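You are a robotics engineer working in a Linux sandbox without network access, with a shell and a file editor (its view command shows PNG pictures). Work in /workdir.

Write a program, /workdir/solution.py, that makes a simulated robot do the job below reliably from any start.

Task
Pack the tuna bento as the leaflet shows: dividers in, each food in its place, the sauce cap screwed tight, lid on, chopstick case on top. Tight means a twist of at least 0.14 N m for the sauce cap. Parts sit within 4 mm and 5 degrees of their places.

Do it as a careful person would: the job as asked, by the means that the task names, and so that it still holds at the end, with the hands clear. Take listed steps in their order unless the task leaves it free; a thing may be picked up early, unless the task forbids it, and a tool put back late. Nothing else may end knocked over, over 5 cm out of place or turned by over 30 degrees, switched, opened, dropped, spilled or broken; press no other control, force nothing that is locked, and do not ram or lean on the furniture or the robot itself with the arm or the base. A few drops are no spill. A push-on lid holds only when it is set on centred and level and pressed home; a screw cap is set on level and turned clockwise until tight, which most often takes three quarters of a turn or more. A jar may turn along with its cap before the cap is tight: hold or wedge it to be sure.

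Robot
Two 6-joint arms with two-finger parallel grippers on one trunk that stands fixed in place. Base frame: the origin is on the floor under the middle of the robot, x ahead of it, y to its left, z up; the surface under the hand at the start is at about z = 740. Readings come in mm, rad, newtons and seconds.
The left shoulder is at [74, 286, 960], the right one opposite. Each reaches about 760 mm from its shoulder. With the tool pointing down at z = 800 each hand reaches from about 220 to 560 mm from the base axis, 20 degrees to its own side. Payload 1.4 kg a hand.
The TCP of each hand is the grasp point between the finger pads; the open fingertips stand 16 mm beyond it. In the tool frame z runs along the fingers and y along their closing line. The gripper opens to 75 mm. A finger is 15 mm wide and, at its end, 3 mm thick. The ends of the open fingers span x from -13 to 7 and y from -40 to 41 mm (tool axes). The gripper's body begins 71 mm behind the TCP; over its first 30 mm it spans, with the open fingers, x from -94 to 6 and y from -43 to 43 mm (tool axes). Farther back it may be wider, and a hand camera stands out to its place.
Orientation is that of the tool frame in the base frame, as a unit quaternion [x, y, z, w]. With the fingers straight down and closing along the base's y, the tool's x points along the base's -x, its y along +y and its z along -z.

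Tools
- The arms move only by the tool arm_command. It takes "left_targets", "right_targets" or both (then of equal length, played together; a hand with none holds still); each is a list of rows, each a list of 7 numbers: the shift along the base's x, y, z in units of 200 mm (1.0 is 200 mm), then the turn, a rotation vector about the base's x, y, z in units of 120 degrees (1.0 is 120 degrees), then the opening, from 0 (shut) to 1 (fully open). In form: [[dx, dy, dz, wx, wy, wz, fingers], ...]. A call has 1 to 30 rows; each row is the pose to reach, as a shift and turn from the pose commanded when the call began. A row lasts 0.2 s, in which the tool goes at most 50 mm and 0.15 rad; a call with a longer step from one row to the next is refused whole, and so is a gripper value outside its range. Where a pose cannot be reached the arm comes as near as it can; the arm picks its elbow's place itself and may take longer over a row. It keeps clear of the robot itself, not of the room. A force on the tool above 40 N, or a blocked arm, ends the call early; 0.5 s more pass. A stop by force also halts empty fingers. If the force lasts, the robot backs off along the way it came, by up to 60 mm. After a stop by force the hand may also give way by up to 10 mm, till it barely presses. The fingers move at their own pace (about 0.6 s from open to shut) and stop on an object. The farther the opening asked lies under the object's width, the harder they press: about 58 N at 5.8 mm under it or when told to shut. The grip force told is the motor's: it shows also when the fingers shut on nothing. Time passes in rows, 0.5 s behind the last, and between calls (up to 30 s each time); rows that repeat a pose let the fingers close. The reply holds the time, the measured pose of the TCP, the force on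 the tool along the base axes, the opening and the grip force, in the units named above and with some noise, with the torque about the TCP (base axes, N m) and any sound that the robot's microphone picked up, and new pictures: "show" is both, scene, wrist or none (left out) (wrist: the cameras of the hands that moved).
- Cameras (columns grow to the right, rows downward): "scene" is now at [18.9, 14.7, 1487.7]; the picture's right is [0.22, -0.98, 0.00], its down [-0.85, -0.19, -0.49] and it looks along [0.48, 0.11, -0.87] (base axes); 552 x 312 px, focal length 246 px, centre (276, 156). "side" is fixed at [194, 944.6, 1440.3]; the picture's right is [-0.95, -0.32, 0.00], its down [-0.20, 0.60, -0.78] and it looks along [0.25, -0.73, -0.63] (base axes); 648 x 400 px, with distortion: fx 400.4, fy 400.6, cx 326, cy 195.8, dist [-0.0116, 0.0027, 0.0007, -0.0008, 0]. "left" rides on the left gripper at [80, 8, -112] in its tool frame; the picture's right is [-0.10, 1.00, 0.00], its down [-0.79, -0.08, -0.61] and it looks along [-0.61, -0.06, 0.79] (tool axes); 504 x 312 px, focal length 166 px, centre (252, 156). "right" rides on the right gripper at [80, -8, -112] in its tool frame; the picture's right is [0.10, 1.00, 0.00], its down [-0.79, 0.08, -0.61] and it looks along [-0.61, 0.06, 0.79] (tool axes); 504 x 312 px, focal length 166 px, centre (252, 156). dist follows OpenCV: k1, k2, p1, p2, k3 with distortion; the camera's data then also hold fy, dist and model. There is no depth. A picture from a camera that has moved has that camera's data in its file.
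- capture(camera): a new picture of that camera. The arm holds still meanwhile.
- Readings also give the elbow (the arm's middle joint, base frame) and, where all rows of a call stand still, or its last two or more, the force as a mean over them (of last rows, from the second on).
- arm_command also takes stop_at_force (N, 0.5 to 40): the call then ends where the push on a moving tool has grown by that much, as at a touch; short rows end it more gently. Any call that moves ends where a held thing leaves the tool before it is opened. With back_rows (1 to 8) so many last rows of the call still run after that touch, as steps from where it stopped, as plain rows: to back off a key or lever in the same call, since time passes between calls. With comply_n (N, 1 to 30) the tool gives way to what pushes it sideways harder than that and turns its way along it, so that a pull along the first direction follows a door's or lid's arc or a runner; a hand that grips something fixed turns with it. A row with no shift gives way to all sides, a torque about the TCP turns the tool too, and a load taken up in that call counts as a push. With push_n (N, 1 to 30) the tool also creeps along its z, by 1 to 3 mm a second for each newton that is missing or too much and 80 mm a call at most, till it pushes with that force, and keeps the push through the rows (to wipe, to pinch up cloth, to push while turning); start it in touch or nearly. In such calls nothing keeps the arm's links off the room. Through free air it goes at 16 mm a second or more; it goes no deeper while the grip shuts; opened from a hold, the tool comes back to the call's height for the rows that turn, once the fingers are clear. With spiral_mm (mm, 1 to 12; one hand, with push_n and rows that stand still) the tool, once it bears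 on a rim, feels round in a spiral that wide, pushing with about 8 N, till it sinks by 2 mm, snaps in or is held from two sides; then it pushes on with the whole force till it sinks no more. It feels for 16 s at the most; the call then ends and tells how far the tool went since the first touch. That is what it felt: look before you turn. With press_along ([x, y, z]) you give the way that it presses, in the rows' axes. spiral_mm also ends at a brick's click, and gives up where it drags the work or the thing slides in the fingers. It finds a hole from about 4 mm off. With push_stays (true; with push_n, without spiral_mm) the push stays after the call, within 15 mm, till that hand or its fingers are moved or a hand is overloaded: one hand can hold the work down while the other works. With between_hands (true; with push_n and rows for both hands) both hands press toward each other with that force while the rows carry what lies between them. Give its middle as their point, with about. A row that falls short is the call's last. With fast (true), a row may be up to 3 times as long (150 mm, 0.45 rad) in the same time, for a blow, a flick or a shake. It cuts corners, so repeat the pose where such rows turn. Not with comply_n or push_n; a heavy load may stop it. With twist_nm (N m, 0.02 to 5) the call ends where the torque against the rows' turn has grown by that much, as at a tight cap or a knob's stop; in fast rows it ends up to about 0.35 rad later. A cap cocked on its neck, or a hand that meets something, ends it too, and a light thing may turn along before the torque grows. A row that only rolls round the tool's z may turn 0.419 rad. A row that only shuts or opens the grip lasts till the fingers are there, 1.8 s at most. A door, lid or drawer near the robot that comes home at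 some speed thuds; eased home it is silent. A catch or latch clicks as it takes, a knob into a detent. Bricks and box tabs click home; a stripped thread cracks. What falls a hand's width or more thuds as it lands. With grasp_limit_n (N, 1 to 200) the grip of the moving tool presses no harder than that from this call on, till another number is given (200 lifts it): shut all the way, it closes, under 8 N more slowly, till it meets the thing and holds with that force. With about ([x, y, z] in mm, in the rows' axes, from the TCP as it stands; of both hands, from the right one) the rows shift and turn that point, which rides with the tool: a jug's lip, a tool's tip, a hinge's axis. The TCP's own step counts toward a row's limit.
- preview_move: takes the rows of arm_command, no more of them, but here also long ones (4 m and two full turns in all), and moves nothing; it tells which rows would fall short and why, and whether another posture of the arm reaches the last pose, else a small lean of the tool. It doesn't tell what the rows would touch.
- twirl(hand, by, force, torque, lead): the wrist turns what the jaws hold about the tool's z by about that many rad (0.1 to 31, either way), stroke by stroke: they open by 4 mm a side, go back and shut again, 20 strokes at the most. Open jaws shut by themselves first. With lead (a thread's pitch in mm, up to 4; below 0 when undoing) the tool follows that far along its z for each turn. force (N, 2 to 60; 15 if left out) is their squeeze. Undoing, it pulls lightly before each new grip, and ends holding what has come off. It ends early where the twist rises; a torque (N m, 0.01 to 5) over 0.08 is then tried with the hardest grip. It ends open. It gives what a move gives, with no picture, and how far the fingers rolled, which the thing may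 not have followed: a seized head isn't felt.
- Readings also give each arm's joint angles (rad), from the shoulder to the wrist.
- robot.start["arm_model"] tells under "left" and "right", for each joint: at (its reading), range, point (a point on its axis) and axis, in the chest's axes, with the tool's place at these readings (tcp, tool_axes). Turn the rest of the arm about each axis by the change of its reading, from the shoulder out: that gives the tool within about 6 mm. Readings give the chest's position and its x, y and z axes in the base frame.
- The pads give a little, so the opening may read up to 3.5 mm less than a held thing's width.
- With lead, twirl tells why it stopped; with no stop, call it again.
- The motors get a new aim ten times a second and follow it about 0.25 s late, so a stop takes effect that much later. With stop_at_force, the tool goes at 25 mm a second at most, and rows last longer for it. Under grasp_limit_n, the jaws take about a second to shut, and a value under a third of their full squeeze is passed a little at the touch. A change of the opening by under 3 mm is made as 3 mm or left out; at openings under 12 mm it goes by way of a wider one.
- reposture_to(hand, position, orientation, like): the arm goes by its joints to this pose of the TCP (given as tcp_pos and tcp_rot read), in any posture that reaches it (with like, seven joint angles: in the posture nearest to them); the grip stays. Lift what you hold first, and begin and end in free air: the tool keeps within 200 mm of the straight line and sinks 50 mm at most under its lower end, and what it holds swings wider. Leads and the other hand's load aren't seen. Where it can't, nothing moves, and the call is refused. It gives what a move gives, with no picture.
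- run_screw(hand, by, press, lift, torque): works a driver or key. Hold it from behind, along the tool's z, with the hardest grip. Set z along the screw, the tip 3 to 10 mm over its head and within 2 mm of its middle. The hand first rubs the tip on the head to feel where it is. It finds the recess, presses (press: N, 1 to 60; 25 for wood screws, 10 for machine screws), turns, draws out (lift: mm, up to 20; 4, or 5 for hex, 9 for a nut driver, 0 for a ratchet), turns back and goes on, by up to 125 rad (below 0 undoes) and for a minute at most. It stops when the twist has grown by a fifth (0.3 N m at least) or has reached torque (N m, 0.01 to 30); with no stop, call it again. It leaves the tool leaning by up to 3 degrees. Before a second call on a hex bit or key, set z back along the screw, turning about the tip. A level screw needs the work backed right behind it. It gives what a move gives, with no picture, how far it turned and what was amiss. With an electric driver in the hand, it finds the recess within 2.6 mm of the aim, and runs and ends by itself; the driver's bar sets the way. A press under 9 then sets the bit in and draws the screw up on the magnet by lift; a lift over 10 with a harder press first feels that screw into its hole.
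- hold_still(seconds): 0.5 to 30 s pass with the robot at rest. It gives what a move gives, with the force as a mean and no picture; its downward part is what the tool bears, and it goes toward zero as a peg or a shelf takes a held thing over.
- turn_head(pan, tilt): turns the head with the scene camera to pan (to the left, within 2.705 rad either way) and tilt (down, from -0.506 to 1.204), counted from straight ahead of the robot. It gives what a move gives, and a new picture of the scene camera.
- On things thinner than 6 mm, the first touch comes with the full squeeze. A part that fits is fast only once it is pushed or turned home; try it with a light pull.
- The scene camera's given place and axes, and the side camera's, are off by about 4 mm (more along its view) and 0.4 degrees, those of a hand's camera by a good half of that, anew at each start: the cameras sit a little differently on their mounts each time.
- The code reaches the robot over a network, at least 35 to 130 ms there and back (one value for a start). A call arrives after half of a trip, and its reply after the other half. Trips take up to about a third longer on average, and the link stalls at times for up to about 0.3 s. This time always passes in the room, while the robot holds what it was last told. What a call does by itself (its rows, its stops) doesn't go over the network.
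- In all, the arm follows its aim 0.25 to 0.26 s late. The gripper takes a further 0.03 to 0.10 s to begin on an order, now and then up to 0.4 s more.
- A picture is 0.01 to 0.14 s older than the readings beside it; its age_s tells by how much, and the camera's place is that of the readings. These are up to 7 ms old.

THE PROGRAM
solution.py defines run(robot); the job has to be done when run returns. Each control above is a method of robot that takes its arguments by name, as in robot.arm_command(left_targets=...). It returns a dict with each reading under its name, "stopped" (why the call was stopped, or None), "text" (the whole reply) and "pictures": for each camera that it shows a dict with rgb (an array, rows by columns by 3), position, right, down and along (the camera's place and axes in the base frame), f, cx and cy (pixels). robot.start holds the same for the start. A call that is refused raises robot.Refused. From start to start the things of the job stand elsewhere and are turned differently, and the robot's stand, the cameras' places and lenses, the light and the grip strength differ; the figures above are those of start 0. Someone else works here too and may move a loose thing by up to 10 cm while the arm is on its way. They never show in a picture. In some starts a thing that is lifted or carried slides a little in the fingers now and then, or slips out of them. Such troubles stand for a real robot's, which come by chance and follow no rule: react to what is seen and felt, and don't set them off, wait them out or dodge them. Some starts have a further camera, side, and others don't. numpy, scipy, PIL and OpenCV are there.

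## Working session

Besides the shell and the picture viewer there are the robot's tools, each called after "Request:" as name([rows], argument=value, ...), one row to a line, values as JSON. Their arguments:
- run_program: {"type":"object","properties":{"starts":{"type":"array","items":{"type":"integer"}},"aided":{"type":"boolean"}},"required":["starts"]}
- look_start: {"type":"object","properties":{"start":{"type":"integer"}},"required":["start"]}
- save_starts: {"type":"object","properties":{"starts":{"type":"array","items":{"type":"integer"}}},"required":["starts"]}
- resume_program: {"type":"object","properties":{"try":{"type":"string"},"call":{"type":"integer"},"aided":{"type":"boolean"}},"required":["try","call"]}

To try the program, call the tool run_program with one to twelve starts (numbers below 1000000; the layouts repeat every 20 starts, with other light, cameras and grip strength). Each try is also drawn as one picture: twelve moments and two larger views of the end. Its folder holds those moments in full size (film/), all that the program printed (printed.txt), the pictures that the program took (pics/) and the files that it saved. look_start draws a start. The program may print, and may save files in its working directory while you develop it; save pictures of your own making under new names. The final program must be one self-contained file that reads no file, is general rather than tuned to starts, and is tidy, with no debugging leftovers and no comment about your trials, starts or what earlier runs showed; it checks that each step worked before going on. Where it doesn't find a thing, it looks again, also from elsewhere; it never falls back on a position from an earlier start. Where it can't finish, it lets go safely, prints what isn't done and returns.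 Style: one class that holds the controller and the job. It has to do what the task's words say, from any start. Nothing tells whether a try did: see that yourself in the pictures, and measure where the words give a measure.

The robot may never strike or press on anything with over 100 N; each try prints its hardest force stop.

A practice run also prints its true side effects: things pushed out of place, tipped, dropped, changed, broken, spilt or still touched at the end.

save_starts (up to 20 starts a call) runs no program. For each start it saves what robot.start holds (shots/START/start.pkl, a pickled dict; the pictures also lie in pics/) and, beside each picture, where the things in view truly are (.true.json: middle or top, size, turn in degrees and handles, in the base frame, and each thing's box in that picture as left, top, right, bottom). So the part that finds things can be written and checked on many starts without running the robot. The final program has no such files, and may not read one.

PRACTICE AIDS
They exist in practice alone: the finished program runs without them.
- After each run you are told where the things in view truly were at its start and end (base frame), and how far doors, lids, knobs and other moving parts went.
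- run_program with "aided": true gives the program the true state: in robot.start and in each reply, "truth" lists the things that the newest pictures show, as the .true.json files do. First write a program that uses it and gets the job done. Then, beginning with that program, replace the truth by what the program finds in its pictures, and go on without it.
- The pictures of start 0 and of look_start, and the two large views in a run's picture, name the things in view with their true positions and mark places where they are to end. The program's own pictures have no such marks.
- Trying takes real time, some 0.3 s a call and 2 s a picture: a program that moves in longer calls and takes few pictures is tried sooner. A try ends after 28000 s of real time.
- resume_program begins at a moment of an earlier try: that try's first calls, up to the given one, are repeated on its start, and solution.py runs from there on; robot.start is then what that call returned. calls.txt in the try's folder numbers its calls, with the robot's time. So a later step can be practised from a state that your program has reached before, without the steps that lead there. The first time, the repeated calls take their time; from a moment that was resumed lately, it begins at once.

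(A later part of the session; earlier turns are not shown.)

View /workdir/tmp/a.png

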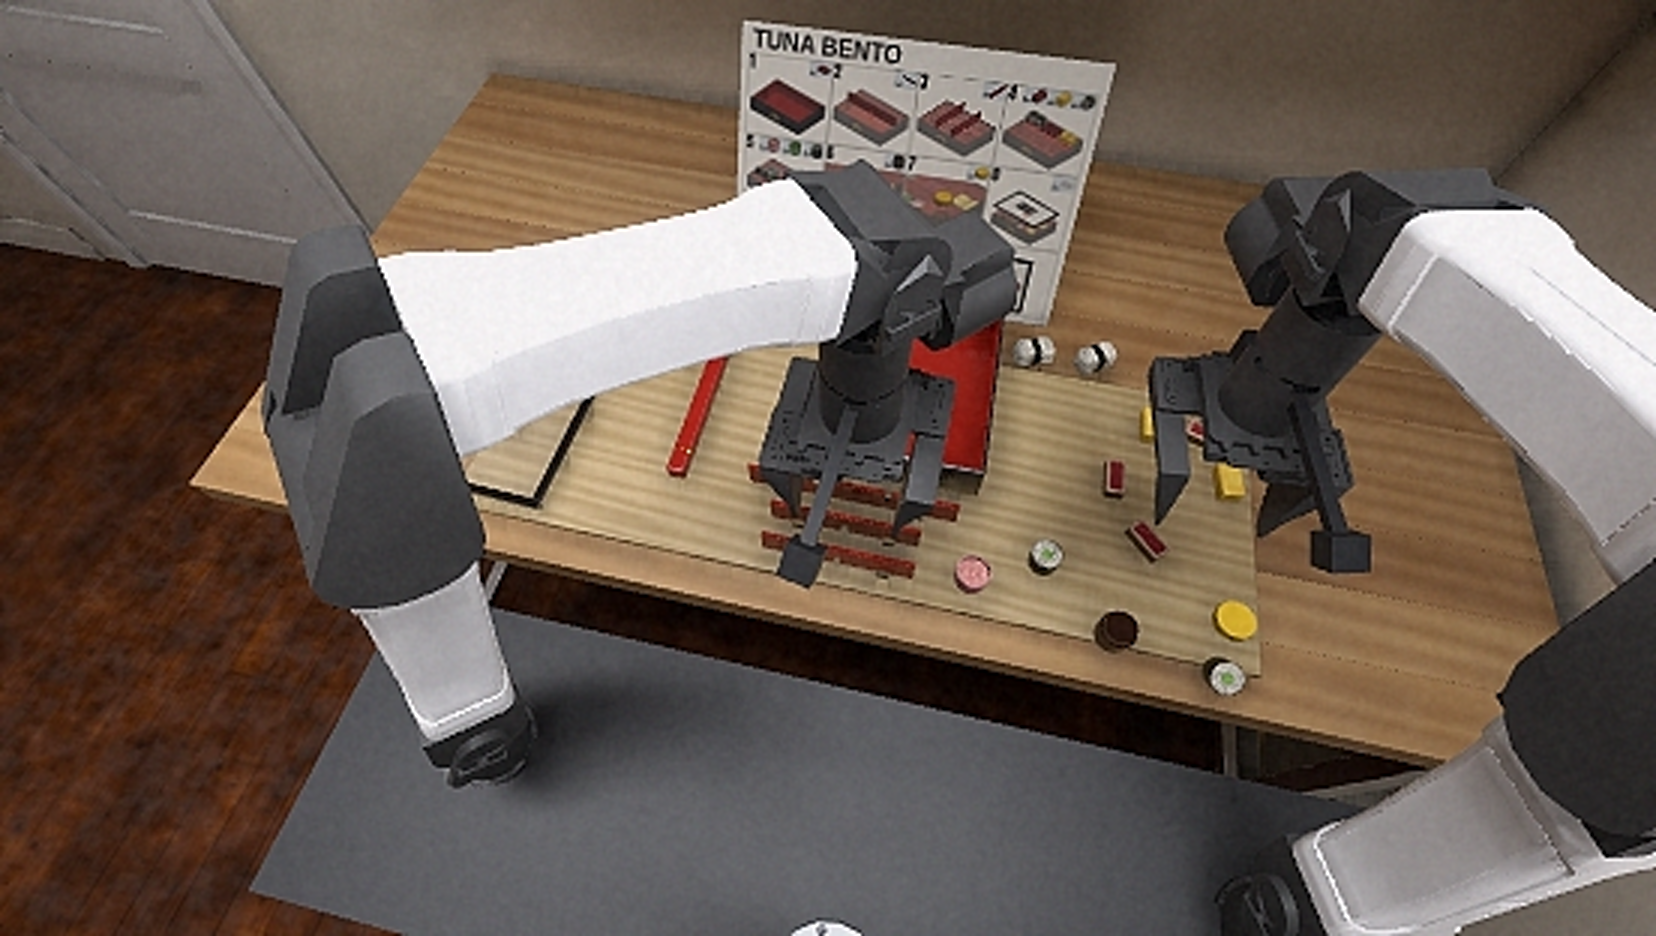

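View /workdir/tmp/b.png

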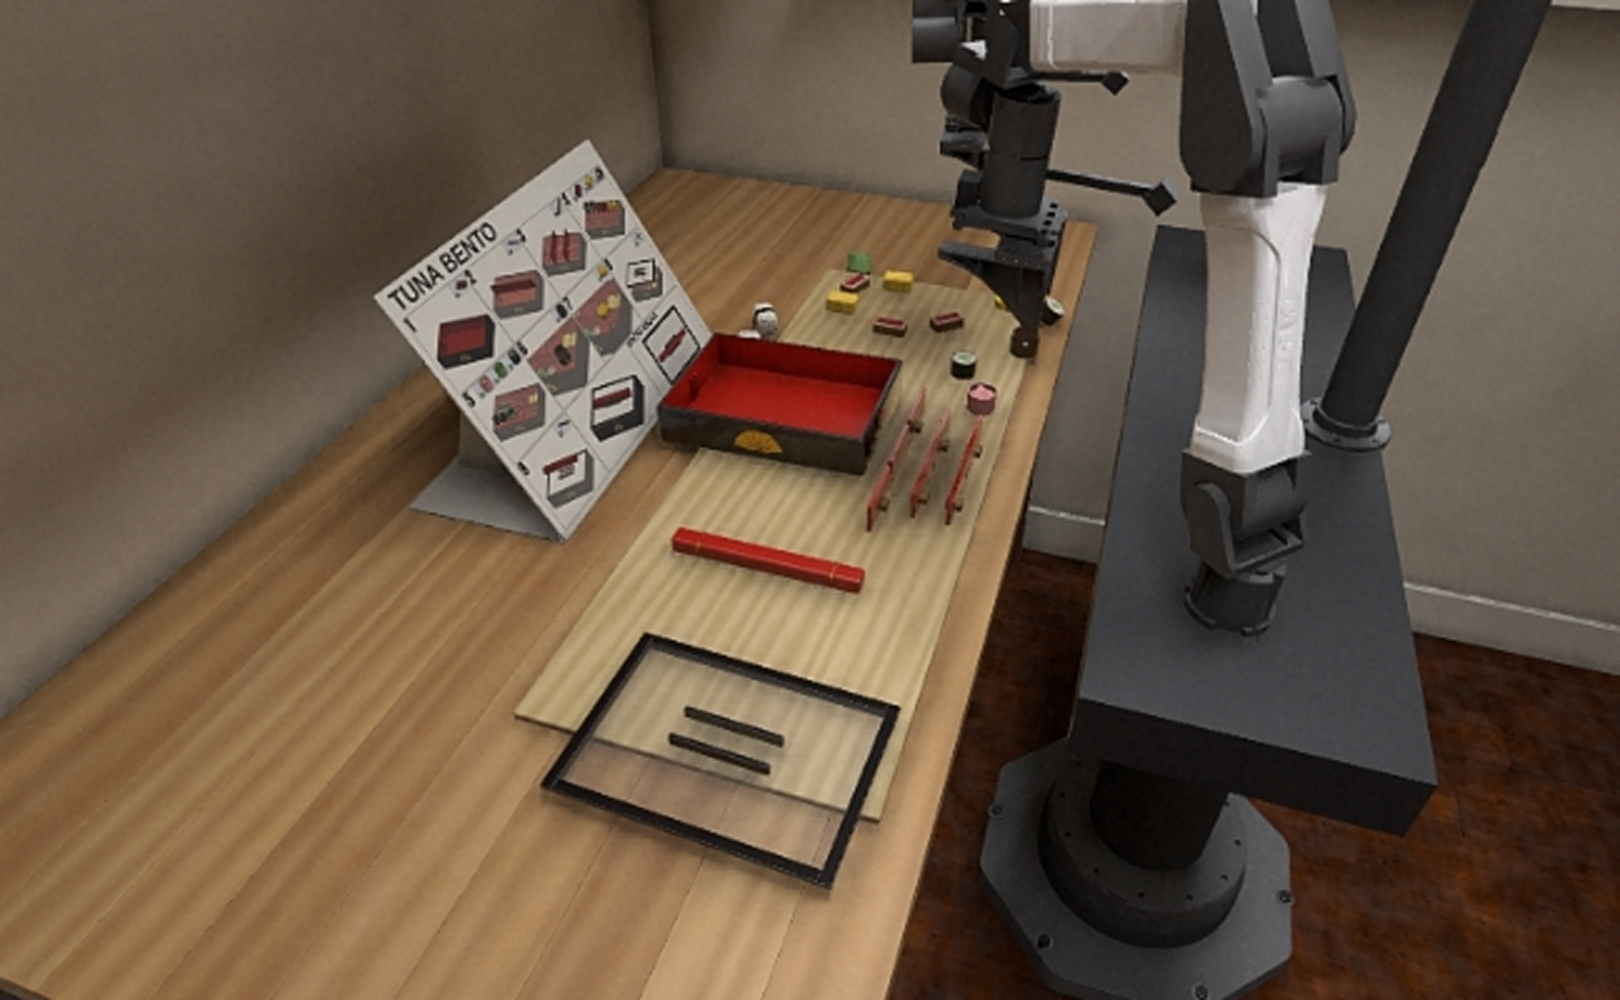

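View /workdir/tmp/c.png

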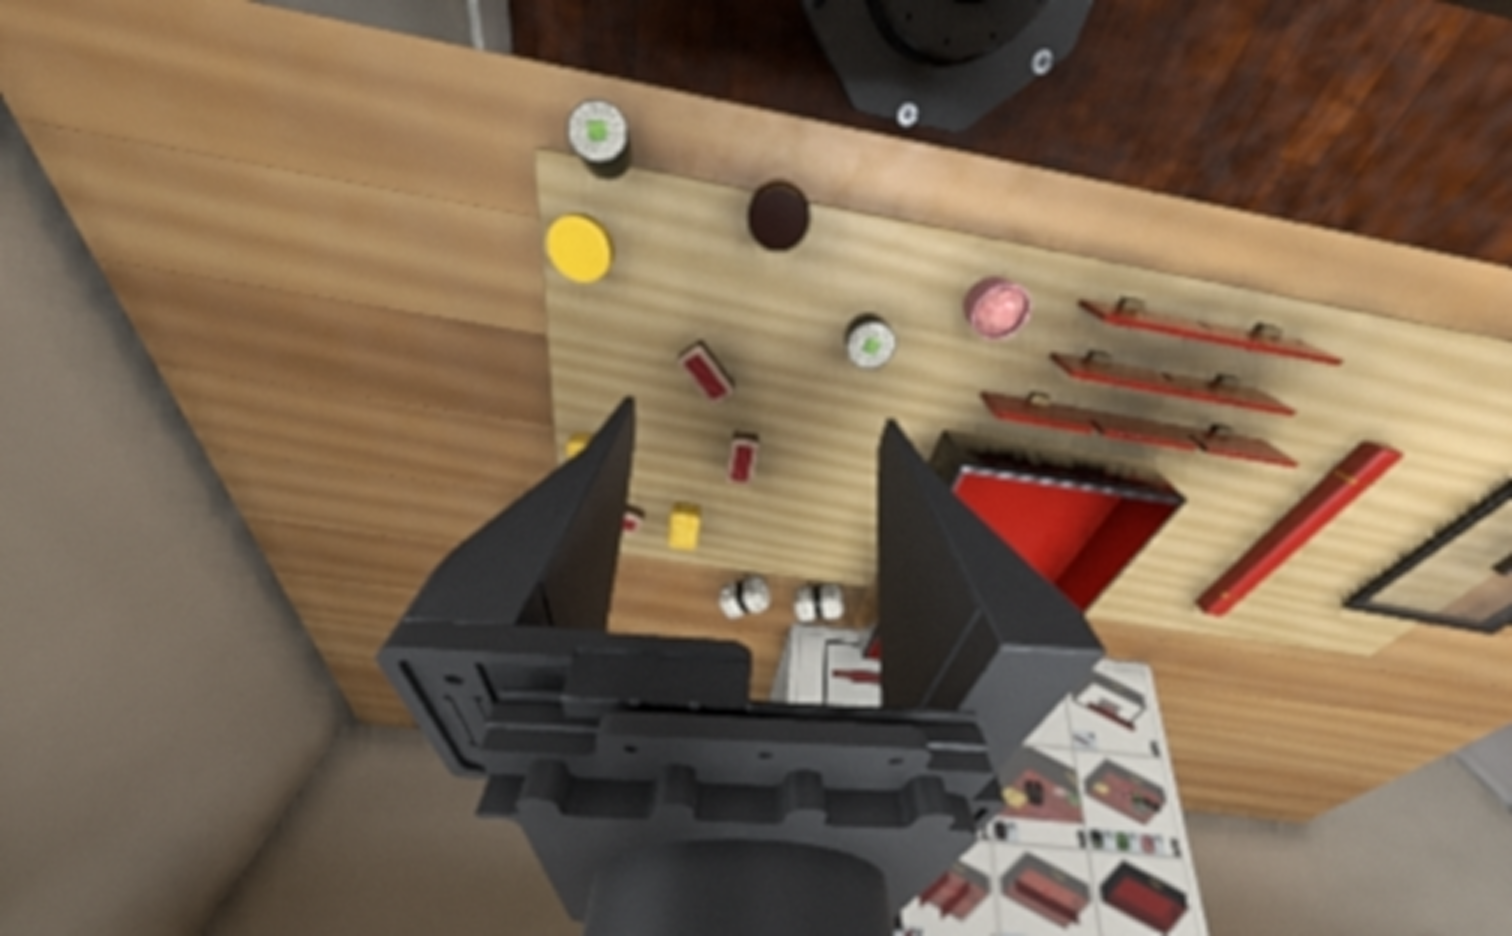

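View /workdir/tmp/d.png

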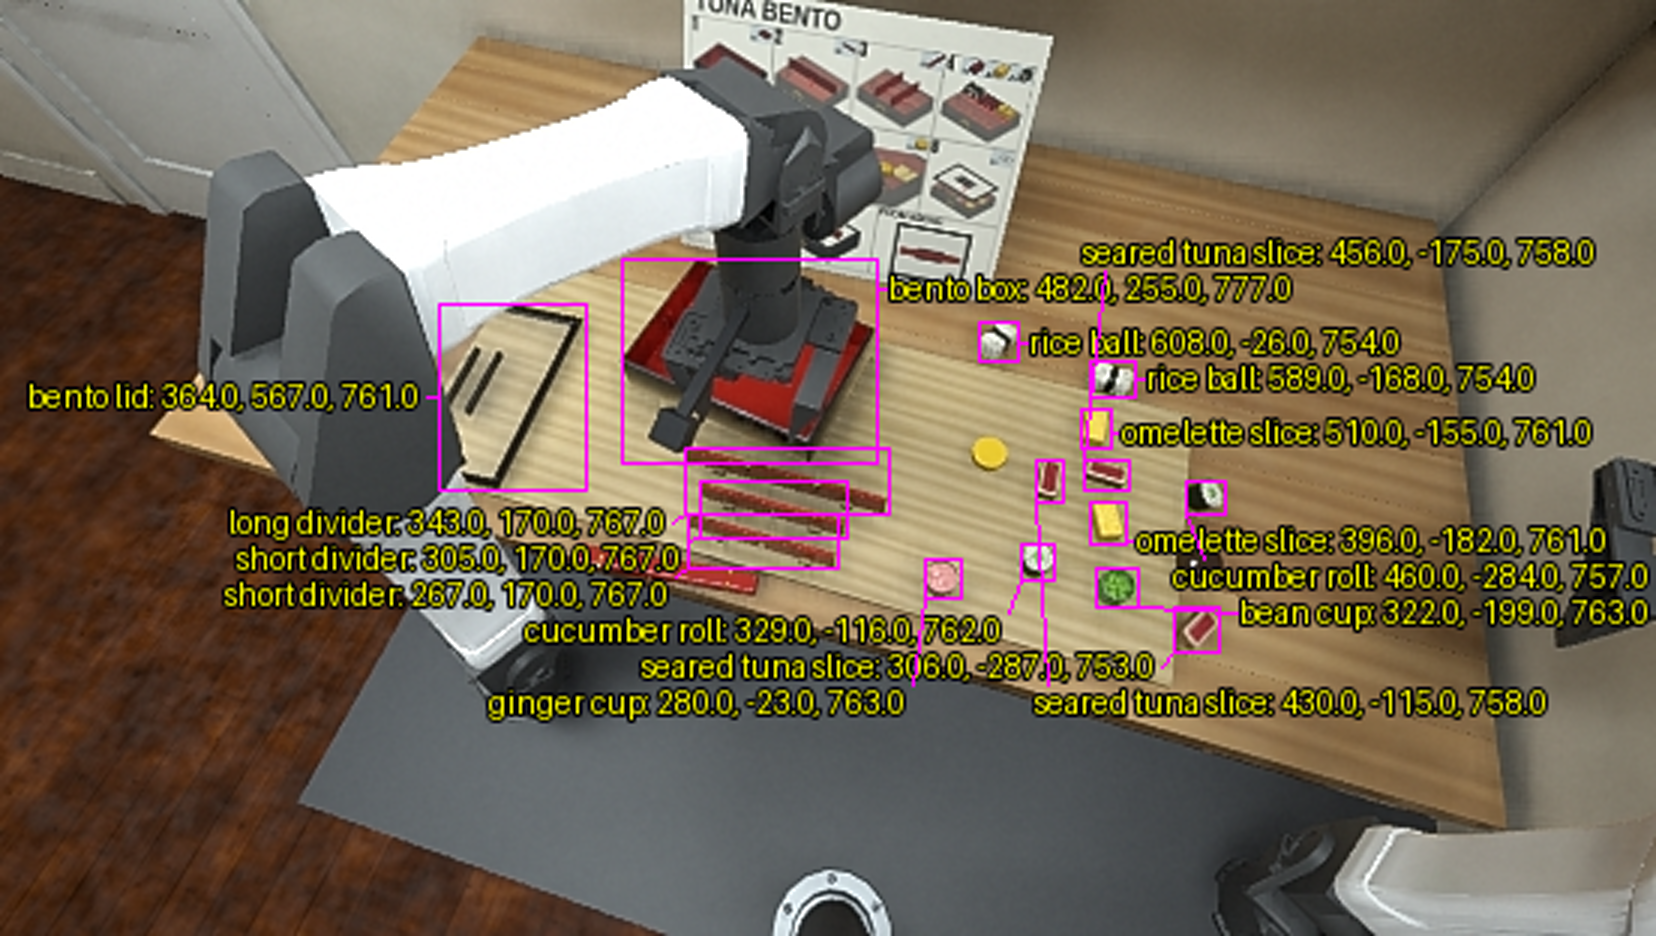

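```bash
cd /workdir; cat > summ.py <<'E'
import json,pickle,glob,cv2,numpy as np
for s in range(20):
    things={}
    for f in glob.glob(f'shots/{s}/pics/*.true.json'):
        for t in json.load(open(f))['things']:
            things[(t['name'],tuple(t['centre']))]=t
    st=pickle.load(open(f'shots/{s}/start.pkl','rb'))
    print('== start',s,list(st['pictures']),st['left_tcp_pos'],st['right_tcp_pos'],st['chest position'],st['head pan, tilt'] if 'head pan, tilt' in st else '', [(c,p['f'],p['rgb'].shape) for c,p in st['pictures'].items()])
    for k in sorted(things):
        t=things[k]; print('   ',t['name'],t['centre'],t['size'],t['yaw'],t['tilt'],t['foot_top_z'],{a:b for a,b in t.items() if a not in('name','centre','size','yaw','tilt','foot_top_z','box')} or '')
E
python3 summ.py > tmp/summ.txt; head -c 29000 tmp/summ.txt | sed 's/\.0//g'
```

```text
== start 0 ['scene', 'right', 'left', 'side'] [267, 58.8, 978.5] [326.5, -219.7, 977.3] [-0.1, 0.1, 960.1] [0.222, 158] [('scene', 245.9, (312, 552, 3)), ('right', 166.2, (312, 504, 3)), ('left', 166.2, (312, 504, 3)), ('side', 400.4, (400, 648, 3))]
    bean cup [575, -388, 757] [35, 35, 26] -12 20 [738, 777] 
    bento box [547, 22, 775] [247, 176, 55] -180 1 [745, 806] 
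    bento lid [427, 489, 761] [247, 176, 22] -2 0 [750, 772] 
    cucumber roll [280, -327, 758] [32, 32, 24] -169 30 [738, 777] 
    cucumber roll [364, -145, 762] [32, 32, 24] 75 0 [750, 774] 
    ginger cup [327, -72, 763] [35, 35, 26] -1 0 [750, 776] 
    long divider [393, 70, 767] [235, 5, 34] -90 0 [750, 784] 
    omelette slice [502, -339, 761] [26, 42, 22] 98 0 [750, 772] 
    omelette slice [560, -255, 761] [26, 42, 22] -90 0 [750, 772] 
    rice ball [645, -111, 754] [31, 48, 29] 19 0 [740, 769] 
    rice ball [650, -187, 755] [31, 48, 29] 32 90 [740, 771] 
    seared tuna slice [410, -252, 758] [22, 44, 16] -47 0 [750, 766] 
    seared tuna slice [480, -215, 758] [22, 44, 16] -90 0 [750, 766] 
    seared tuna slice [560, -315, 758] [22, 44, 16] -20 0 [750, 766] 
    short divider [317, 70, 767] [164, 5, 34] -90 0 [750, 784] 
    short divider [355, 70, 767] [164, 5, 34] -90 0 [750, 784] 
== start 1 ['scene', 'right', 'left', 'side'] [290.3, 165.7, 977.1] [271.3, -453.9, 1015.1] [-0.3, -0.1, 960.1] [0.286, 198] [('scene', 241.9, (312, 552, 3)), ('right', 166.2, (312, 504, 3)), ('left', 166.2, (312, 504, 3)), ('side', 537.3, (400, 648, 3))]
    bean cup [322, -199, 763] [35, 35, 26] -81 0 [750, 776] 
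    bento box [482, 255, 777] [247, 176, 55] 80 0 [750, 805] 
    bento lid [364, 567, 761] [247, 176, 22] -178 0 [750, 772] 
    cucumber roll [329, -116, 762] [32, 32, 24] -41 0 [750, 774] 
    cucumber roll [460, -284, 757] [32, 32, 24] 36 24 [737, 777] 
    ginger cup [280, -23, 763] [35, 35, 26] -59 0 [750, 776] 
    long divider [343, 170, 767] [235, 5, 34] -90 0 [750, 784] 
    omelette slice [396, -182, 761] [26, 42, 22] -70 0 [750, 772] 
    omelette slice [510, -155, 761] [26, 42, 22] -90 0 [750, 772] 
    rice ball [589, -168, 754] [31, 48, 29] 172 0 [740, 769] 
    rice ball [608, -26, 754] [31, 48, 29] 62 0 [740, 769] 
    seared tuna slice [306, -287, 753] [22, 44, 16] 54 16 [740, 767] 
    seared tuna slice [430, -115, 758] [22, 44, 16] -90 0 [750, 766] 
    seared tuna slice [456, -175, 758] [22, 44, 16] -3 0 [750, 766] 
    short divider [267, 170, 767] [164, 5, 34] -90 0 [750, 784] 
    short divider [305, 170, 767] [164, 5, 34] -90 0 [750, 784] 
== start 2 ['scene', 'right', 'left', 'side'] [266.2, 64.8, 978.1] [331.2, -213.3, 976.7] [0.3, 0.1, 960] [-058, 1.131] [('scene', 197.9, (312, 552, 3)), ('right', 166.2, (312, 504, 3)), ('left', 166.2, (312, 504, 3)), ('side', 390.1, (400, 648, 3))]
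    bean cup [275, -375, 763] [35, 35, 26] -39 0 [750, 776] 
    bento box [511, 63, 775] [247, 176, 55] 166 2 [744, 807] 
    bento lid [440, 440, 761] [247, 176, 22] 128 0 [750, 772] 
    cucumber roll [288, -438, 756] [32, 32, 24] 46 21 [737, 776] 
    cucumber roll [419, -438, 756] [32, 32, 24] -163 20 [738, 775] 
    ginger cup [352, -336, 763] [35, 35, 26] -116 0 [750, 776] 
    long divider [343, 20, 767] [235, 5, 34] -90 0 [750, 784] 
    omelette slice [506, -267, 761] [26, 42, 22] -69 0 [750, 772] 
    omelette slice [540, -323, 761] [26, 42, 22] -22 0 [750, 772] 
    rice ball [502, -103, 764] [31, 48, 29] -106 0 [750, 779] 
    rice ball [586, -246, 754] [31, 48, 29] -179 0 [740, 769] 
    seared tuna slice [252, -195, 758] [22, 44, 16] 42 0 [750, 766] 
    seared tuna slice [388, -266, 758] [22, 44, 16] 99 0 [750, 766] 
    seared tuna slice [415, -386, 758] [22, 44, 16] 88 0 [750, 766] 
    short divider [267, 20, 767] [164, 5, 34] -90 0 [750, 784] 
    short divider [305, 20, 767] [164, 5, 34] -90 0 [750, 784] 
== start 3 ['scene', 'right', 'left', 'side'] [323.2, 226.3, 976.8] [313.4, -108.9, 977] [-0.2, -0.3, 959.9] [0.229, 13] [('scene', 252.5, (312, 552, 3)), ('right', 166.2, (312, 504, 3)), ('left', 166.2, (312, 504, 3)), ('side', 407.6, (400, 648, 3))]
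    bean cup [360, 77, 763] [35, 35, 26] -26 0 [750, 776] 
    bento box [562, 217, 777] [247, 176, 55] -90 0 [750, 805] 
    bento lid [524, 598, 761] [247, 176, 22] 168 0 [750, 772] 
    cucumber roll [338, -105, 762] [32, 32, 24] -167 0 [750, 774] 
    cucumber roll [447, -34, 762] [32, 32, 24] 105 0 [750, 774] 
    ginger cup [390, -193, 763] [35, 35, 26] 129 0 [750, 776] 
    long divider [435, 218, 767] [235, 5, 34] -90 0 [750, 784] 
    omelette slice [560, -200, 761] [26, 42, 22] 59 0 [750, 772] 
    omelette slice [615, -102, 761] [26, 42, 22] -64 0 [750, 772] 
    rice ball [636, -213, 764] [31, 48, 29] 129 0 [750, 779] 
    rice ball [689, -12, 755] [31, 48, 29] -10 90 [740, 771] 
    seared tuna slice [399, -112, 758] [22, 44, 16] -176 0 [750, 766] 
    seared tuna slice [504, -127, 758] [22, 44, 16] 145 0 [750, 766] 
    seared tuna slice [519, -68, 758] [22, 44, 16] -90 0 [750, 766] 
    short divider [359, 218, 767] [164, 5, 34] -90 0 [750, 784] 
    short divider [397, 218, 767] [164, 5, 34] -90 0 [750, 784] 
== start 4 ['scene', 'right', 'left', 'side'] [301.7, 389.4, 974.8] [310.5, -244.9, 1014.6] [-0.1, -0.1, 960] [07, 198] [('scene', 249.5, (312, 552, 3)), ('right', 166.2, (312, 504, 3)), ('left', 166.2, (312, 504, 3)), ('side', 400.6, (400, 648, 3))]
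    bean cup [258, -167, 763] [35, 35, 26] 153 0 [750, 776] 
    bento box [470, 20, 777] [247, 176, 55] -90 0 [750, 805] 
    bento lid [344, 408, 761] [247, 176, 22] 9 0 [750, 772] 
    cucumber roll [224, -105, 757] [32, 32, 24] -155 22 [738, 776] 
    cucumber roll [271, -264, 762] [32, 32, 24] 25 0 [750, 774] 
    ginger cup [340, -152, 763] [35, 35, 26] 27 0 [750, 776] 
    long divider [343, 20, 767] [235, 5, 34] -90 0 [750, 784] 
    omelette slice [410, -382, 761] [26, 42, 22] -42 0 [750, 772] 
    omelette slice [541, -374, 761] [26, 42, 22] 114 0 [750, 772] 
    rice ball [589, -266, 760] [31, 48, 29] 82 18 [738, 781] 
    rice ball [601, -179, 754] [31, 48, 29] 128 0 [740, 769] 
    seared tuna slice [292, -363, 758] [22, 44, 16] 40 0 [750, 766] 
    seared tuna slice [430, -265, 758] [22, 44, 16] -90 0 [750, 766] 
    seared tuna slice [514, -289, 758] [22, 44, 16] 47 0 [750, 766] 
    short divider [267, 20, 767] [164, 5, 34] -90 0 [750, 784] 
    short divider [305, 20, 767] [164, 5, 34] -90 0 [750, 784] 
== start 5 ['scene', 'right', 'left', 'side'] [268.9, 46.6, 978.4] [233, -496.6, 995.2] [-0.1, 0, 959.9] [0.227, 196] [('scene', 212.1, (312, 552, 3)), ('right', 166.2, (312, 504, 3)), ('left', 166.2, (312, 504, 3)), ('side', 474, (400, 648, 3))]
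    bean cup [487, -108, 763] [35, 35, 26] -155 0 [750, 776] 
    bento box [636, 55, 775] [247, 176, 55] -81 3 [742, 808] 
    bento lid [483, 439, 761] [247, 176, 22] 9 0 [750, 772] 
    cucumber roll [367, -297, 762] [32, 32, 24] 114 0 [750, 774] 
    cucumber roll [645, -381, 758] [32, 32, 24] 115 29 [737, 778] 
    ginger cup [437, -385, 758] [35, 35, 26] 140 23 [736, 779] 
    long divider [443, 70, 767] [235, 5, 34] -90 0 [750, 784] 
    omelette slice [610, -315, 761] [26, 42, 22] -90 0 [750, 772] 
    omelette slice [637, -243, 761] [26, 42, 22] -17 0 [750, 772] 
    rice ball [610, -161, 764] [31, 48, 29] 117 0 [750, 779] 
    rice ball [687, -306, 760] [31, 48, 29] 68 20 [738, 782] 
    seared tuna slice [373, -55, 758] [22, 44, 16] -73 0 [750, 766] 
    seared tuna slice [530, -215, 758] [22, 44, 16] -90 0 [750, 766] 
    seared tuna slice [531, -306, 758] [22, 44, 16] -148 0 [750, 766] 
    short divider [367, 70, 767] [164, 5, 34] -90 0 [750, 784] 
    short divider [405, 70, 767] [164, 5, 34] -90 0 [750, 784] 
== start 6 ['scene', 'right', 'left', 'side'] [304.1, 134.6, 977.2] [270, -445.1, 1016.3] [0.4, 0.1, 960.1] [0.255, 0.881] [('scene', 203.7, (312, 552, 3)), ('right', 166.2, (312, 504, 3)), ('left', 166.2, (312, 504, 3)), ('side', 430.8, (400, 648, 3))]
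    bean cup [358, -192, 763] [35, 35, 26] -67 0 [750, 776] 
    bento box [565, 139, 777] [247, 176, 55] -91 0 [750, 805] 
    bento lid [603, 518, 761] [247, 176, 22] 32 0 [750, 772] 
    cucumber roll [309, -259, 755] [32, 32, 24] 85 90 [733, 778] 
    cucumber roll [488, -116, 762] [32, 32, 24] -118 0 [750, 774] 
    ginger cup [400, -262, 763] [35, 35, 26] -169 0 [750, 776] 
    long divider [438, 140, 767] [235, 5, 34] -91 0 [750, 784] 
    omelette slice [496, -279, 761] [26, 42, 22] -54 0 [750, 772] 
    omelette slice [603, -273, 761] [26, 42, 22] 148 0 [750, 772] 
    rice ball [677, -285, 760] [31, 48, 29] -68 17 [738, 782] 
    rice ball [694, 53, 754] [31, 48, 29] 68 0 [740, 769] 
    seared tuna slice [501, -53, 758] [22, 44, 16] -125 0 [750, 766] 
    seared tuna slice [546, -171, 758] [22, 44, 16] -4 0 [750, 766] 
    seared tuna slice [614, -195, 758] [22, 44, 16] 66 0 [750, 766] 
    short divider [362, 141, 767] [164, 5, 34] -91 0 [750, 784] 
    short divider [400, 140, 767] [164, 5, 34] -91 0 [750, 784] 
== start 7 ['scene', 'right', 'left', 'side'] [299.8, 144, 979] [281.7, -432.2, 992.9] [0.1, -0, 960] [0.257, 1.107] [('scene', 253.1, (312, 552, 3)), ('right', 166.2, (312, 504, 3)), ('left', 166.2, (312, 504, 3)), ('side', 363.8, (400, 648, 3))]
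    bean cup [596, -231, 758] [35, 35, 26] -122 22 [737, 779] 
    bento box [541, 205, 777] [247, 176, 55] 71 0 [750, 805] 
    bento lid [442, 655, 761] [247, 176, 22] -97 0 [750, 772] 
    cucumber roll [294, -26, 762] [32, 32, 24] 102 0 [750, 774] 
    cucumber roll [328, -101, 762] [32, 32, 24] 112 0 [750, 774] 
    ginger cup [373, -214, 763] [35, 35, 26] 157 0 [750, 776] 
    long divider [386, 221, 767] [235, 5, 34] -89 0 [750, 784] 
    omelette slice [440, -184, 761] [26, 42, 22] 24 0 [750, 772] 
    omelette slice [490, -179, 761] [26, 42, 22] -167 0 [750, 772] 
    rice ball [538, -6, 764] [31, 48, 29] 19 0 [750, 779] 
    rice ball [644, 12, 755] [31, 48, 29] -162 90 [740, 771] 
    seared tuna slice [401, -62, 758] [22, 44, 16] -88 0 [750, 766] 
    seared tuna slice [469, -58, 758] [22, 44, 16] -69 0 [750, 766] 
    seared tuna slice [478, -122, 758] [22, 44, 16] -89 0 [750, 766] 
    short divider [310, 220, 767] [164, 5, 34] -89 0 [750, 784] 
    short divider [348, 221, 767] [164, 5, 34] -89 0 [750, 784] 
== start 8 ['scene', 'right', 'left', 'side'] [276.1, 437, 975.6] [245, -486.1, 1027.4] [0, -0, 960.1] [01, 114] [('scene', 202.8, (312, 552, 3)), ('right', 166.2, (312, 504, 3)), ('left', 166.2, (312, 504, 3)), ('side', 484.5, (400, 648, 3))]
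    bean cup [532, -59, 763] [35, 35, 26] -96 0 [750, 776] 
    bento box [614, 114, 775] [247, 176, 55] -171 2 [744, 806] 
    bento lid [503, 538, 761] [247, 176, 22] 150 0 [750, 772] 
    cucumber roll [356, -77, 762] [32, 32, 24] -100 0 [750, 774] 
    cucumber roll [380, -11, 762] [32, 32, 24] -110 0 [750, 774] 
    ginger cup [321, 9, 757] [35, 35, 26] -8 18 [738, 775] 
    long divider [443, 120, 767] [235, 5, 34] -90 0 [750, 784] 
    omelette slice [579, -286, 761] [26, 42, 22] 30 0 [750, 772] 
    omelette slice [610, -205, 761] [26, 42, 22] -90 0 [750, 772] 
    rice ball [701, -94, 754] [31, 48, 29] 81 0 [740, 769] 
    rice ball [704, -297, 754] [31, 48, 29] 11 0 [740, 769] 
    seared tuna slice [444, -332, 754] [22, 44, 16] 123 20 [740, 769] 
    seared tuna slice [526, -294, 758] [22, 44, 16] 21 0 [750, 766] 
    seared tuna slice [550, -157, 758] [22, 44, 16] 51 0 [750, 766] 
    short divider [367, 120, 767] [164, 5, 34] -90 0 [750, 784] 
    short divider [405, 120, 767] [164, 5, 34] -90 0 [750, 784] 
== start 9 ['scene', 'right', 'left', 'side'] [303.3, 393.8, 976.9] [332.9, -295.4, 977.4] [0.1, -0, 960] [-031, 128] [('scene', 200.6, (312, 552, 3)), ('right', 166.2, (312, 504, 3)), ('left', 166.2, (312, 504, 3)), ('side', 512.5, (400, 648, 3))]
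    bean cup [657, -435, 758] [35, 35, 26] 76 24 [737, 778] 
    bento box [594, 48, 777] [247, 176, 55] 93 0 [750, 805] 
    bento lid [535, 408, 761] [247, 176, 22] 70 0 [750, 772] 
    cucumber roll [363, -148, 762] [32, 32, 24] -31 0 [750, 774] 
    cucumber roll [367, -351, 762] [32, 32, 24] -24 0 [750, 774] 
    ginger cup [364, -214, 763] [35, 35, 26] 103 0 [750, 776] 
    long divider [443, 20, 767] [235, 5, 34] -90 0 [750, 784] 
    omelette slice [610, -365, 761] [26, 42, 22] -90 0 [750, 772] 
    omelette slice [610, -305, 761] [26, 42, 22] -90 0 [750, 772] 
    rice ball [558, -446, 755] [31, 48, 29] -78 90 [740, 771] 
    rice ball [703, -304, 754] [31, 48, 29] 133 0 [740, 769] 
    seared tuna slice [439, -235, 758] [22, 44, 16] 55 0 [750, 766] 
    seared tuna slice [531, -348, 758] [22, 44, 16] -28 0 [750, 766] 
    seared tuna slice [595, -262, 758] [22, 44, 16] -70 0 [750, 766] 
    short divider [367, 20, 767] [164, 5, 34] -90 0 [750, 784] 
    short divider [405, 20, 767] [164, 5, 34] -90 0 [750, 784] 
== start 10 ['scene', 'right', 'left', 'side'] [288.3, 422.1, 974.5] [331.1, -213.9, 976.3] [0.2, 0.1, 959.8] [035, 102] [('scene', 190, (312, 552, 3)), ('right', 166.2, (312, 504, 3)), ('left', 166.2, (312, 504, 3)), ('side', 334.6, (400, 648, 3))]
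    bean cup [443, -258, 763] [35, 35, 26] -95 0 [750, 776] 
    bento box [625, 52, 777] [247, 176, 55] -91 0 [750, 805] 
    bento lid [534, 442, 761] [247, 176, 22] 82 0 [750, 772] 
    cucumber roll [383, -68, 758] [32, 32, 24] -99 32 [738, 778] 
    cucumber roll [480, -173, 762] [32, 32, 24] -135 0 [750, 774] 
    ginger cup [392, -255, 763] [35, 35, 26] 175 0 [750, 776] 
    long divider [498, 53, 767] [235, 5, 34] -91 0 [750, 784] 
    omelette slice [560, -352, 761] [26, 42, 22] 30 0 [750, 772] 
    omelette slice [625, -345, 761] [26, 42, 22] 129 0 [750, 772] 
    rice ball [643, -121, 764] [31, 48, 29] 156 0 [750, 779] 
    rice ball [738, -346, 754] [31, 48, 29] 3 0 [740, 769] 
    seared tuna slice [553, -285, 758] [22, 44, 16] 39 0 [750, 766] 
    seared tuna slice [579, -129, 758] [22, 44, 16] -114 0 [750, 766] 
    seared tuna slice [653, -281, 758] [22, 44, 16] 8 0 [750, 766] 
    short divider [422, 54, 767] [164, 5, 34] -91 0 [750, 784] 
    short divider [460, 53, 767] [164, 5, 34] -91 0 [750, 784] 
== start 11 ['scene', 'right', 'left', 'side'] [261.2, 70.3, 980] [279.7, -180.7, 1027.7] [0, -0.1, 960] [0.157, 168] [('scene', 203.5, (312, 552, 3)), ('right', 166.2, (312, 504, 3)), ('left', 166.2, (312, 504, 3)), ('side', 365.4, (400, 648, 3))]
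    bean cup [484, -95, 763] [35, 35, 26] -132 0 [750, 776] 
    bento box [568, 113, 775] [247, 176, 55] 92 2 [745, 806] 
    bento lid [480, 498, 761] [247, 176, 22] -75 0 [750, 772] 
    cucumber roll [338, -261, 762] [32, 32, 24] -6 0 [750, 774] 
    cucumber roll [345, -126, 762] [32, 32, 24] 2 0 [750, 774] 
    ginger cup [424, -218, 763] [35, 35, 26] 95 0 [750, 776] 
    long divider [393, 120, 767] [235, 5, 34] -90 0 [750, 784] 
    omelette slice [557, -168, 761] [26, 42, 22] 162 0 [750, 772] 
    omelette slice [560, -265, 761] [26, 42, 22] -90 0 [750, 772] 
    rice ball [560, -75, 764] [31, 48, 29] -90 0 [750, 779] 
    rice ball [657, -124, 755] [31, 48, 29] 20 90 [740, 771] 
    seared tuna slice [333, -64, 758] [22, 44, 16] 95 0 [750, 766] 
    seared tuna slice [480, -165, 758] [22, 44, 16] -90 0 [750, 766] 
    seared tuna slice [503, -233, 758] [22, 44, 16] 159 0 [750, 766] 
    short divider [317, 120, 767] [164, 5, 34] -90 0 [750, 784] 
    short divider [355, 120, 767] [164, 5, 34] -90 0 [750, 784] 
== start 12 ['scene', 'right', 'left', 'side'] [308.4, 135.4, 1004.7] [249.3, -480.9, 1019] [0.1, 0.1, 960] [0.304, 118] [('scene', 234.3, (312, 552, 3)), ('right', 166.2, (312, 504, 3)), ('left', 166.2, (312, 504, 3)), ('side', 394.7, (400, 648, 3))]
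    bean cup [452, -302, 763] [35, 35, 26] -126 0 [750, 776] 
    bento box [570, 120, 777] [247, 176, 55] -90 0 [750, 805] 
    bento lid [555, 468, 761] [247, 176, 22] 12 0 [750, 772] 
    cucumber roll [325, 71, 757] [32, 32, 24] 162 23 [738, 776] 
    cucumber roll [450, -139, 762] [32, 32, 24] -90 0 [750, 774] 
    ginger cup [520, -86, 763] [35, 35, 26] -64 0 [750, 776] 
    long divider [443, 120, 767] [235, 5, 34] -90 0 [750, 784] 
    omelette slice [597, -209, 761] [26, 42, 22] 122 0 [750, 772] 
    omelette slice [653, -246, 761] [26, 42, 22] -180 0 [750, 772] 
    rice ball [685, -145, 760] [31, 48, 29] -133 18 [738, 783] 
    rice ball [686, -312, 754] [31, 48, 29] -4 0 [740, 769] 
    seared tuna slice [356, -44, 758] [22, 44, 16] -120 0 [750, 766] 
    seared tuna slice [500, -194, 758] [22, 44, 16] 51 0 [750, 766] 
    seared tuna slice [507, -300, 758] [22, 44, 16] 5 0 [750, 766] 
    short divider [367, 120, 767] [164, 5, 34] -90 0 [750, 784] 
    short divider [405, 120, 767] [164, 5, 34] -90 0 [750, 784] 
== start 13 ['scene', 'right', 'left', 'side'] [265.9, 63.9, 978.3] [334.9, -268.7, 1009.3] [0.1, -0.1, 960] [-0.126, 0.955] [('scene', 193.3, (312, 552, 3)), ('right', 166.2, (312, 504, 3)), ('left', 166.2, (312, 504, 3)), ('side', 426.4, (400, 648, 3))]
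    bean cup [287, -280, 763] [35, 35, 26] 65 0 [750, 776] 
    bento box [506, 69, 775] [247, 176, 55] -13 2 [744, 807] 
    bento lid [418, 441, 761] [247, 176, 22] -178 0 [750, 772] 
    cucumber roll [357, -343, 762] [32, 32, 24] 163 0 [750, 774] 
    cucumber roll [440, -143, 762] [32, 32, 24] -164 0 [750, 774] 
    ginger cup [427, -433, 758] [35, 35, 26] 48 26 [736, 781] 
    long divider [343, 20, 767] [235, 5, 34] -90 0 [750, 784] 
    omelette slice [486, -332, 761] [26, 42, 22] 89 0 [750, 772] 
    omelette slice [517, -395, 761] [26, 42, 22] -95 0 [750, 772] 
    rice ball [596, -368, 755] [31, 48, 29] 5 90 [740, 771] 
    rice ball [602, -179, 754] [31, 48, 29] -77 0 [740, 769] 
    seared tuna slice [369, -142, 758] [22, 44, 16] 101 0 [750, 766] 
    seared tuna slice [430, -325, 758] [22, 44, 16] -90 0 [750, 766] 
    seared tuna slice [430, -265, 758] [22, 44, 16] -90 0 [750, 766] 
    short divider [267, 20, 767] [164, 5, 34] -90 0 [750, 784] 
    short divider [305, 20, 767] [164, 5, 34] -90 0 [750, 784] 
== start 14 ['scene', 'right', 'left', 'side'] [272.9, 8.3, 980.1] [312.9, -240.1, 1022.2] [-0, 0, 960.1] [-0.136, 172] [('scene', 189.5, (312, 552, 3)), ('right', 166.2, (312, 504, 3)), ('left', 166.2, (312, 504, 3)), ('side', 383.1, (400, 648, 3))]
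    bean cup [342, -296, 763] [35, 35, 26] -91 0 [750, 776] 
    bento box [500, 11, 775] [247, 176, 55] 174 1 [744, 806] 
    bento lid [437, 419, 761] [247, 176, 22] -103 0 [750, 772] 
    cucumber roll [256, -367, 762] [32, 32, 24] 25 0 [750, 774] 
    cucumber roll [344, -139, 762] [32, 32, 24] 119 0 [750, 774] 
    ginger cup [311, -424, 758] [35, 35, 26] 99 25 [738, 778] 
    long divider [338, 29, 767] [235, 5, 34] -91 0 [750, 784] 
    omelette slice [501, -357, 761] [26, 42, 22] -91 0 [750, 772] 
    omelette slice [520, -284, 761] [26, 42, 22] 77 0 [750, 772] 
    rice ball [559, -200, 764] [31, 48, 29] -158 0 [750, 779] 
    rice ball [573, -395, 761] [31, 48, 29] -107 20 [738, 784] 
    seared tuna slice [397, -218, 758] [22, 44, 16] 31 0 [750, 766] 
    seared tuna slice [414, -318, 758] [22, 44, 16] 40 0 [750, 766] 
    seared tuna slice [425, -392, 758] [22, 44, 16] 94 0 [750, 766] 
    short divider [262, 30, 767] [164, 5, 34] -91 0 [750, 784] 
    short divider [300, 30, 767] [164, 5, 34] -91 0 [750, 784] 
== start 15 ['scene', 'right', 'left', 'side'] [297.9, 145.7, 1025.8] [276.6, -441.6, 974.6] [-0.1, 0, 960] [019, 116] [('scene', 227, (312, 552, 3)), ('right', 166.2, (312, 504, 3)), ('left', 166.2, (312, 504, 3)), ('side', 368.1, (400, 648, 3))]
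    bean cup [368, -38, 763] [35, 35, 26] -59 0 [750, 776] 
    bento box [570, 170, 777] [247, 176, 55] -90 0 [750, 805] 
    bento lid [532, 579, 761] [247, 176, 22] -32 0 [750, 772] 
    cucumber roll [370, -213, 762] [32, 32, 24] -108 0 [750, 774] 
    cucumber roll [649, -283, 757] [32, 32, 24] -47 26 [737, 778] 
    ginger cup [495, -288, 757] [35, 35, 26] 17 21 [738, 777] 
    long divider [443, 170, 767] [235, 5, 34] -90 0 [750, 784] 
    omelette slice [593, -149, 761] [26, 42, 22] -170 0 [750, 772] 
    omelette slice [646, -177, 761] [26, 42, 22] -81 0 [750, 772] 
    rice ball [648, -96, 764] [31, 48, 29] -79 0 [750, 779] 
    rice ball [710, 12, 754] [31, 48, 29] -135 0 [740, 769] 
    seared tuna slice [452, -145, 758] [22, 44, 16] 156 0 [750, 766] 
    seared tuna slice [530, -115, 758] [22, 44, 16] -90 0 [750, 766] 
    seared tuna slice [555, -233, 758] [22, 44, 16] -143 0 [750, 766] 
    short divider [367, 170, 767] [164, 5, 34] -90 0 [750, 784] 
    short divider [405, 170, 767] [164, 5, 34] -90 0 [750, 784] 
== start 16 ['scene', 'right', 'left', 'side'] [273, 25.5, 980.3] [312.6, -240.9, 977] [0, 0.1, 960.1] [052, 182] [('scene', 258.4, (312, 552, 3)), ('right', 166.2, (312, 504, 3)), ('left', 166.2, (312, 504, 3)), ('side', 391.9, (400, 648, 3))]
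    bean cup [225, -215, 758] [35, 35, 26] 17 23 [737, 778] 
    bento box [520, 48, 777] [247, 176, 55] -112 0 [750, 805] 
    bento lid [396, 412, 761] [247, 176, 22] -96 0 [750, 772] 
    cucumber roll [258, -274, 762] [32, 32, 24] -25 0 [750, 774] 
    cucumber roll [442, -201, 762] [32, 32, 24] -15 0 [750, 774] 
    ginger cup [346, -155, 763] [35, 35, 26] 117 0 [750, 776] 
    long divider [343, 20, 767] [235, 5, 34] -90 0 [750, 784] 
    omelette slice [480, -277, 761] [26, 42, 22] 84 0 [750, 772] 
    omelette slice [510, -365, 761] [26, 42, 22] -90 0 [750, 772] 
    rice ball [562, -166, 764] [31, 48, 29] -125 0 [750, 779] 
    rice ball [589, -358, 760] [31, 48, 29] -62 15 [738, 781] 
    seared tuna slice [228, -378, 751] [22, 44, 16] -179 90 [740, 762] 
    seared tuna slice [405, -375, 758] [22, 44, 16] -65 0 [750, 766] 
    seared tuna slice [421, -321, 758] [22, 44, 16] -69 0 [750, 766] 
    short divider [267, 20, 767] [164, 5, 34] -90 0 [750, 784] 
    short divider [305, 20, 767] [164, 5, 34] -90 0 [750, 784] 
== start 17 ['scene', 'right', 'left', 'side'] [312.2, 118.1, 977.2] [253.6, -473.3, 974.4] [-0, -0.3, 960] [0.169, 119] [('scene', 213.5, (312, 552, 3)), ('right', 166.2, (312, 504, 3)), ('left', 166.2, (312, 504, 3)), ('side', 479.8, (400, 648, 3))]
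    bean cup [470, -160, 763] [35, 35, 26] 10 0 [750, 776] 
    bento box [566, 81, 777] [247, 176, 55] -90 0 [750, 805] 
    bento lid [506, 452, 761] [247, 176, 22] 178 0 [750, 772] 
    cucumber roll [337, -143, 762] [32, 32, 24] 6 0 [750, 774] 
    cucumber roll [369, -334, 762] [32, 32, 24] 0 0 [750, 774] 
    ginger cup [540, -358, 763] [35, 35, 26] 2 0 [750, 776] 
    long divider [439, 81, 767] [235, 5, 34] -90 0 [750, 784] 
    omelette slice [551, -248, 761] [26, 42, 22] -99 0 [750, 772] 
    omelette slice [628, -291, 761] [26, 42, 22] 112 0 [750, 772] 
    rice ball [689, -221, 759] [31, 48, 29] -92 15 [739, 779] 
    rice ball [700, -76, 754] [31, 48, 29] 15 0 [740, 769] 
    seared tuna slice [342, -36, 758] [22, 44, 16] 52 0 [750, 766] 
    seared tuna slice [532, -301, 758] [22, 44, 16] 39 0 [750, 766] 
    seared tuna slice [621, -227, 758] [22, 44, 16] -69 0 [750, 766] 
    short divider [363, 81, 767] [164, 5, 34] -90 0 [750, 784] 
    short divider [401, 81, 767] [164, 5, 34] -90 0 [750, 784] 
== start 18 ['scene', 'right', 'left', 'side'] [257.7, 83.5, 1024.2] [329.7, -214.9, 976.1] [0, -0, 960] [0.304, 177] [('scene', 201.2, (312, 552, 3)), ('right', 166.2, (312, 504, 3)), ('left', 166.2, (312, 504, 3)), ('side', 389.4, (400, 648, 3))]
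    bean cup [389, -222, 763] [35, 35, 26] -98 0 [750, 776] 
    bento box [520, 170, 777] [247, 176, 55] -90 0 [750, 805] 
    bento lid [409, 579, 761] [247, 176, 22] 156 0 [750, 772] 
```

```bash
cd /workdir; python3 -c "
import cv2,numpy as np
for k in range(0,20,10):
  ims=[cv2.imread(f'shots/{s}/pics/000_scene.png') for s in range(k,k+10)]
  for i,im in enumerate(ims): cv2.putText(im,str(k+i),(5,25),0,1,(0,255,255),2)
  ims=[cv2.resize(i,(552,312)) for i in ims]+[np.zeros((312,552,3),np.uint8)]*2
  cv2.imwrite(f'tmp/all{k}.png',np.vstack([np.hstack(ims[r*3:r*3+3]) for r in range(4)]))
"
```

```text
(no output)
```

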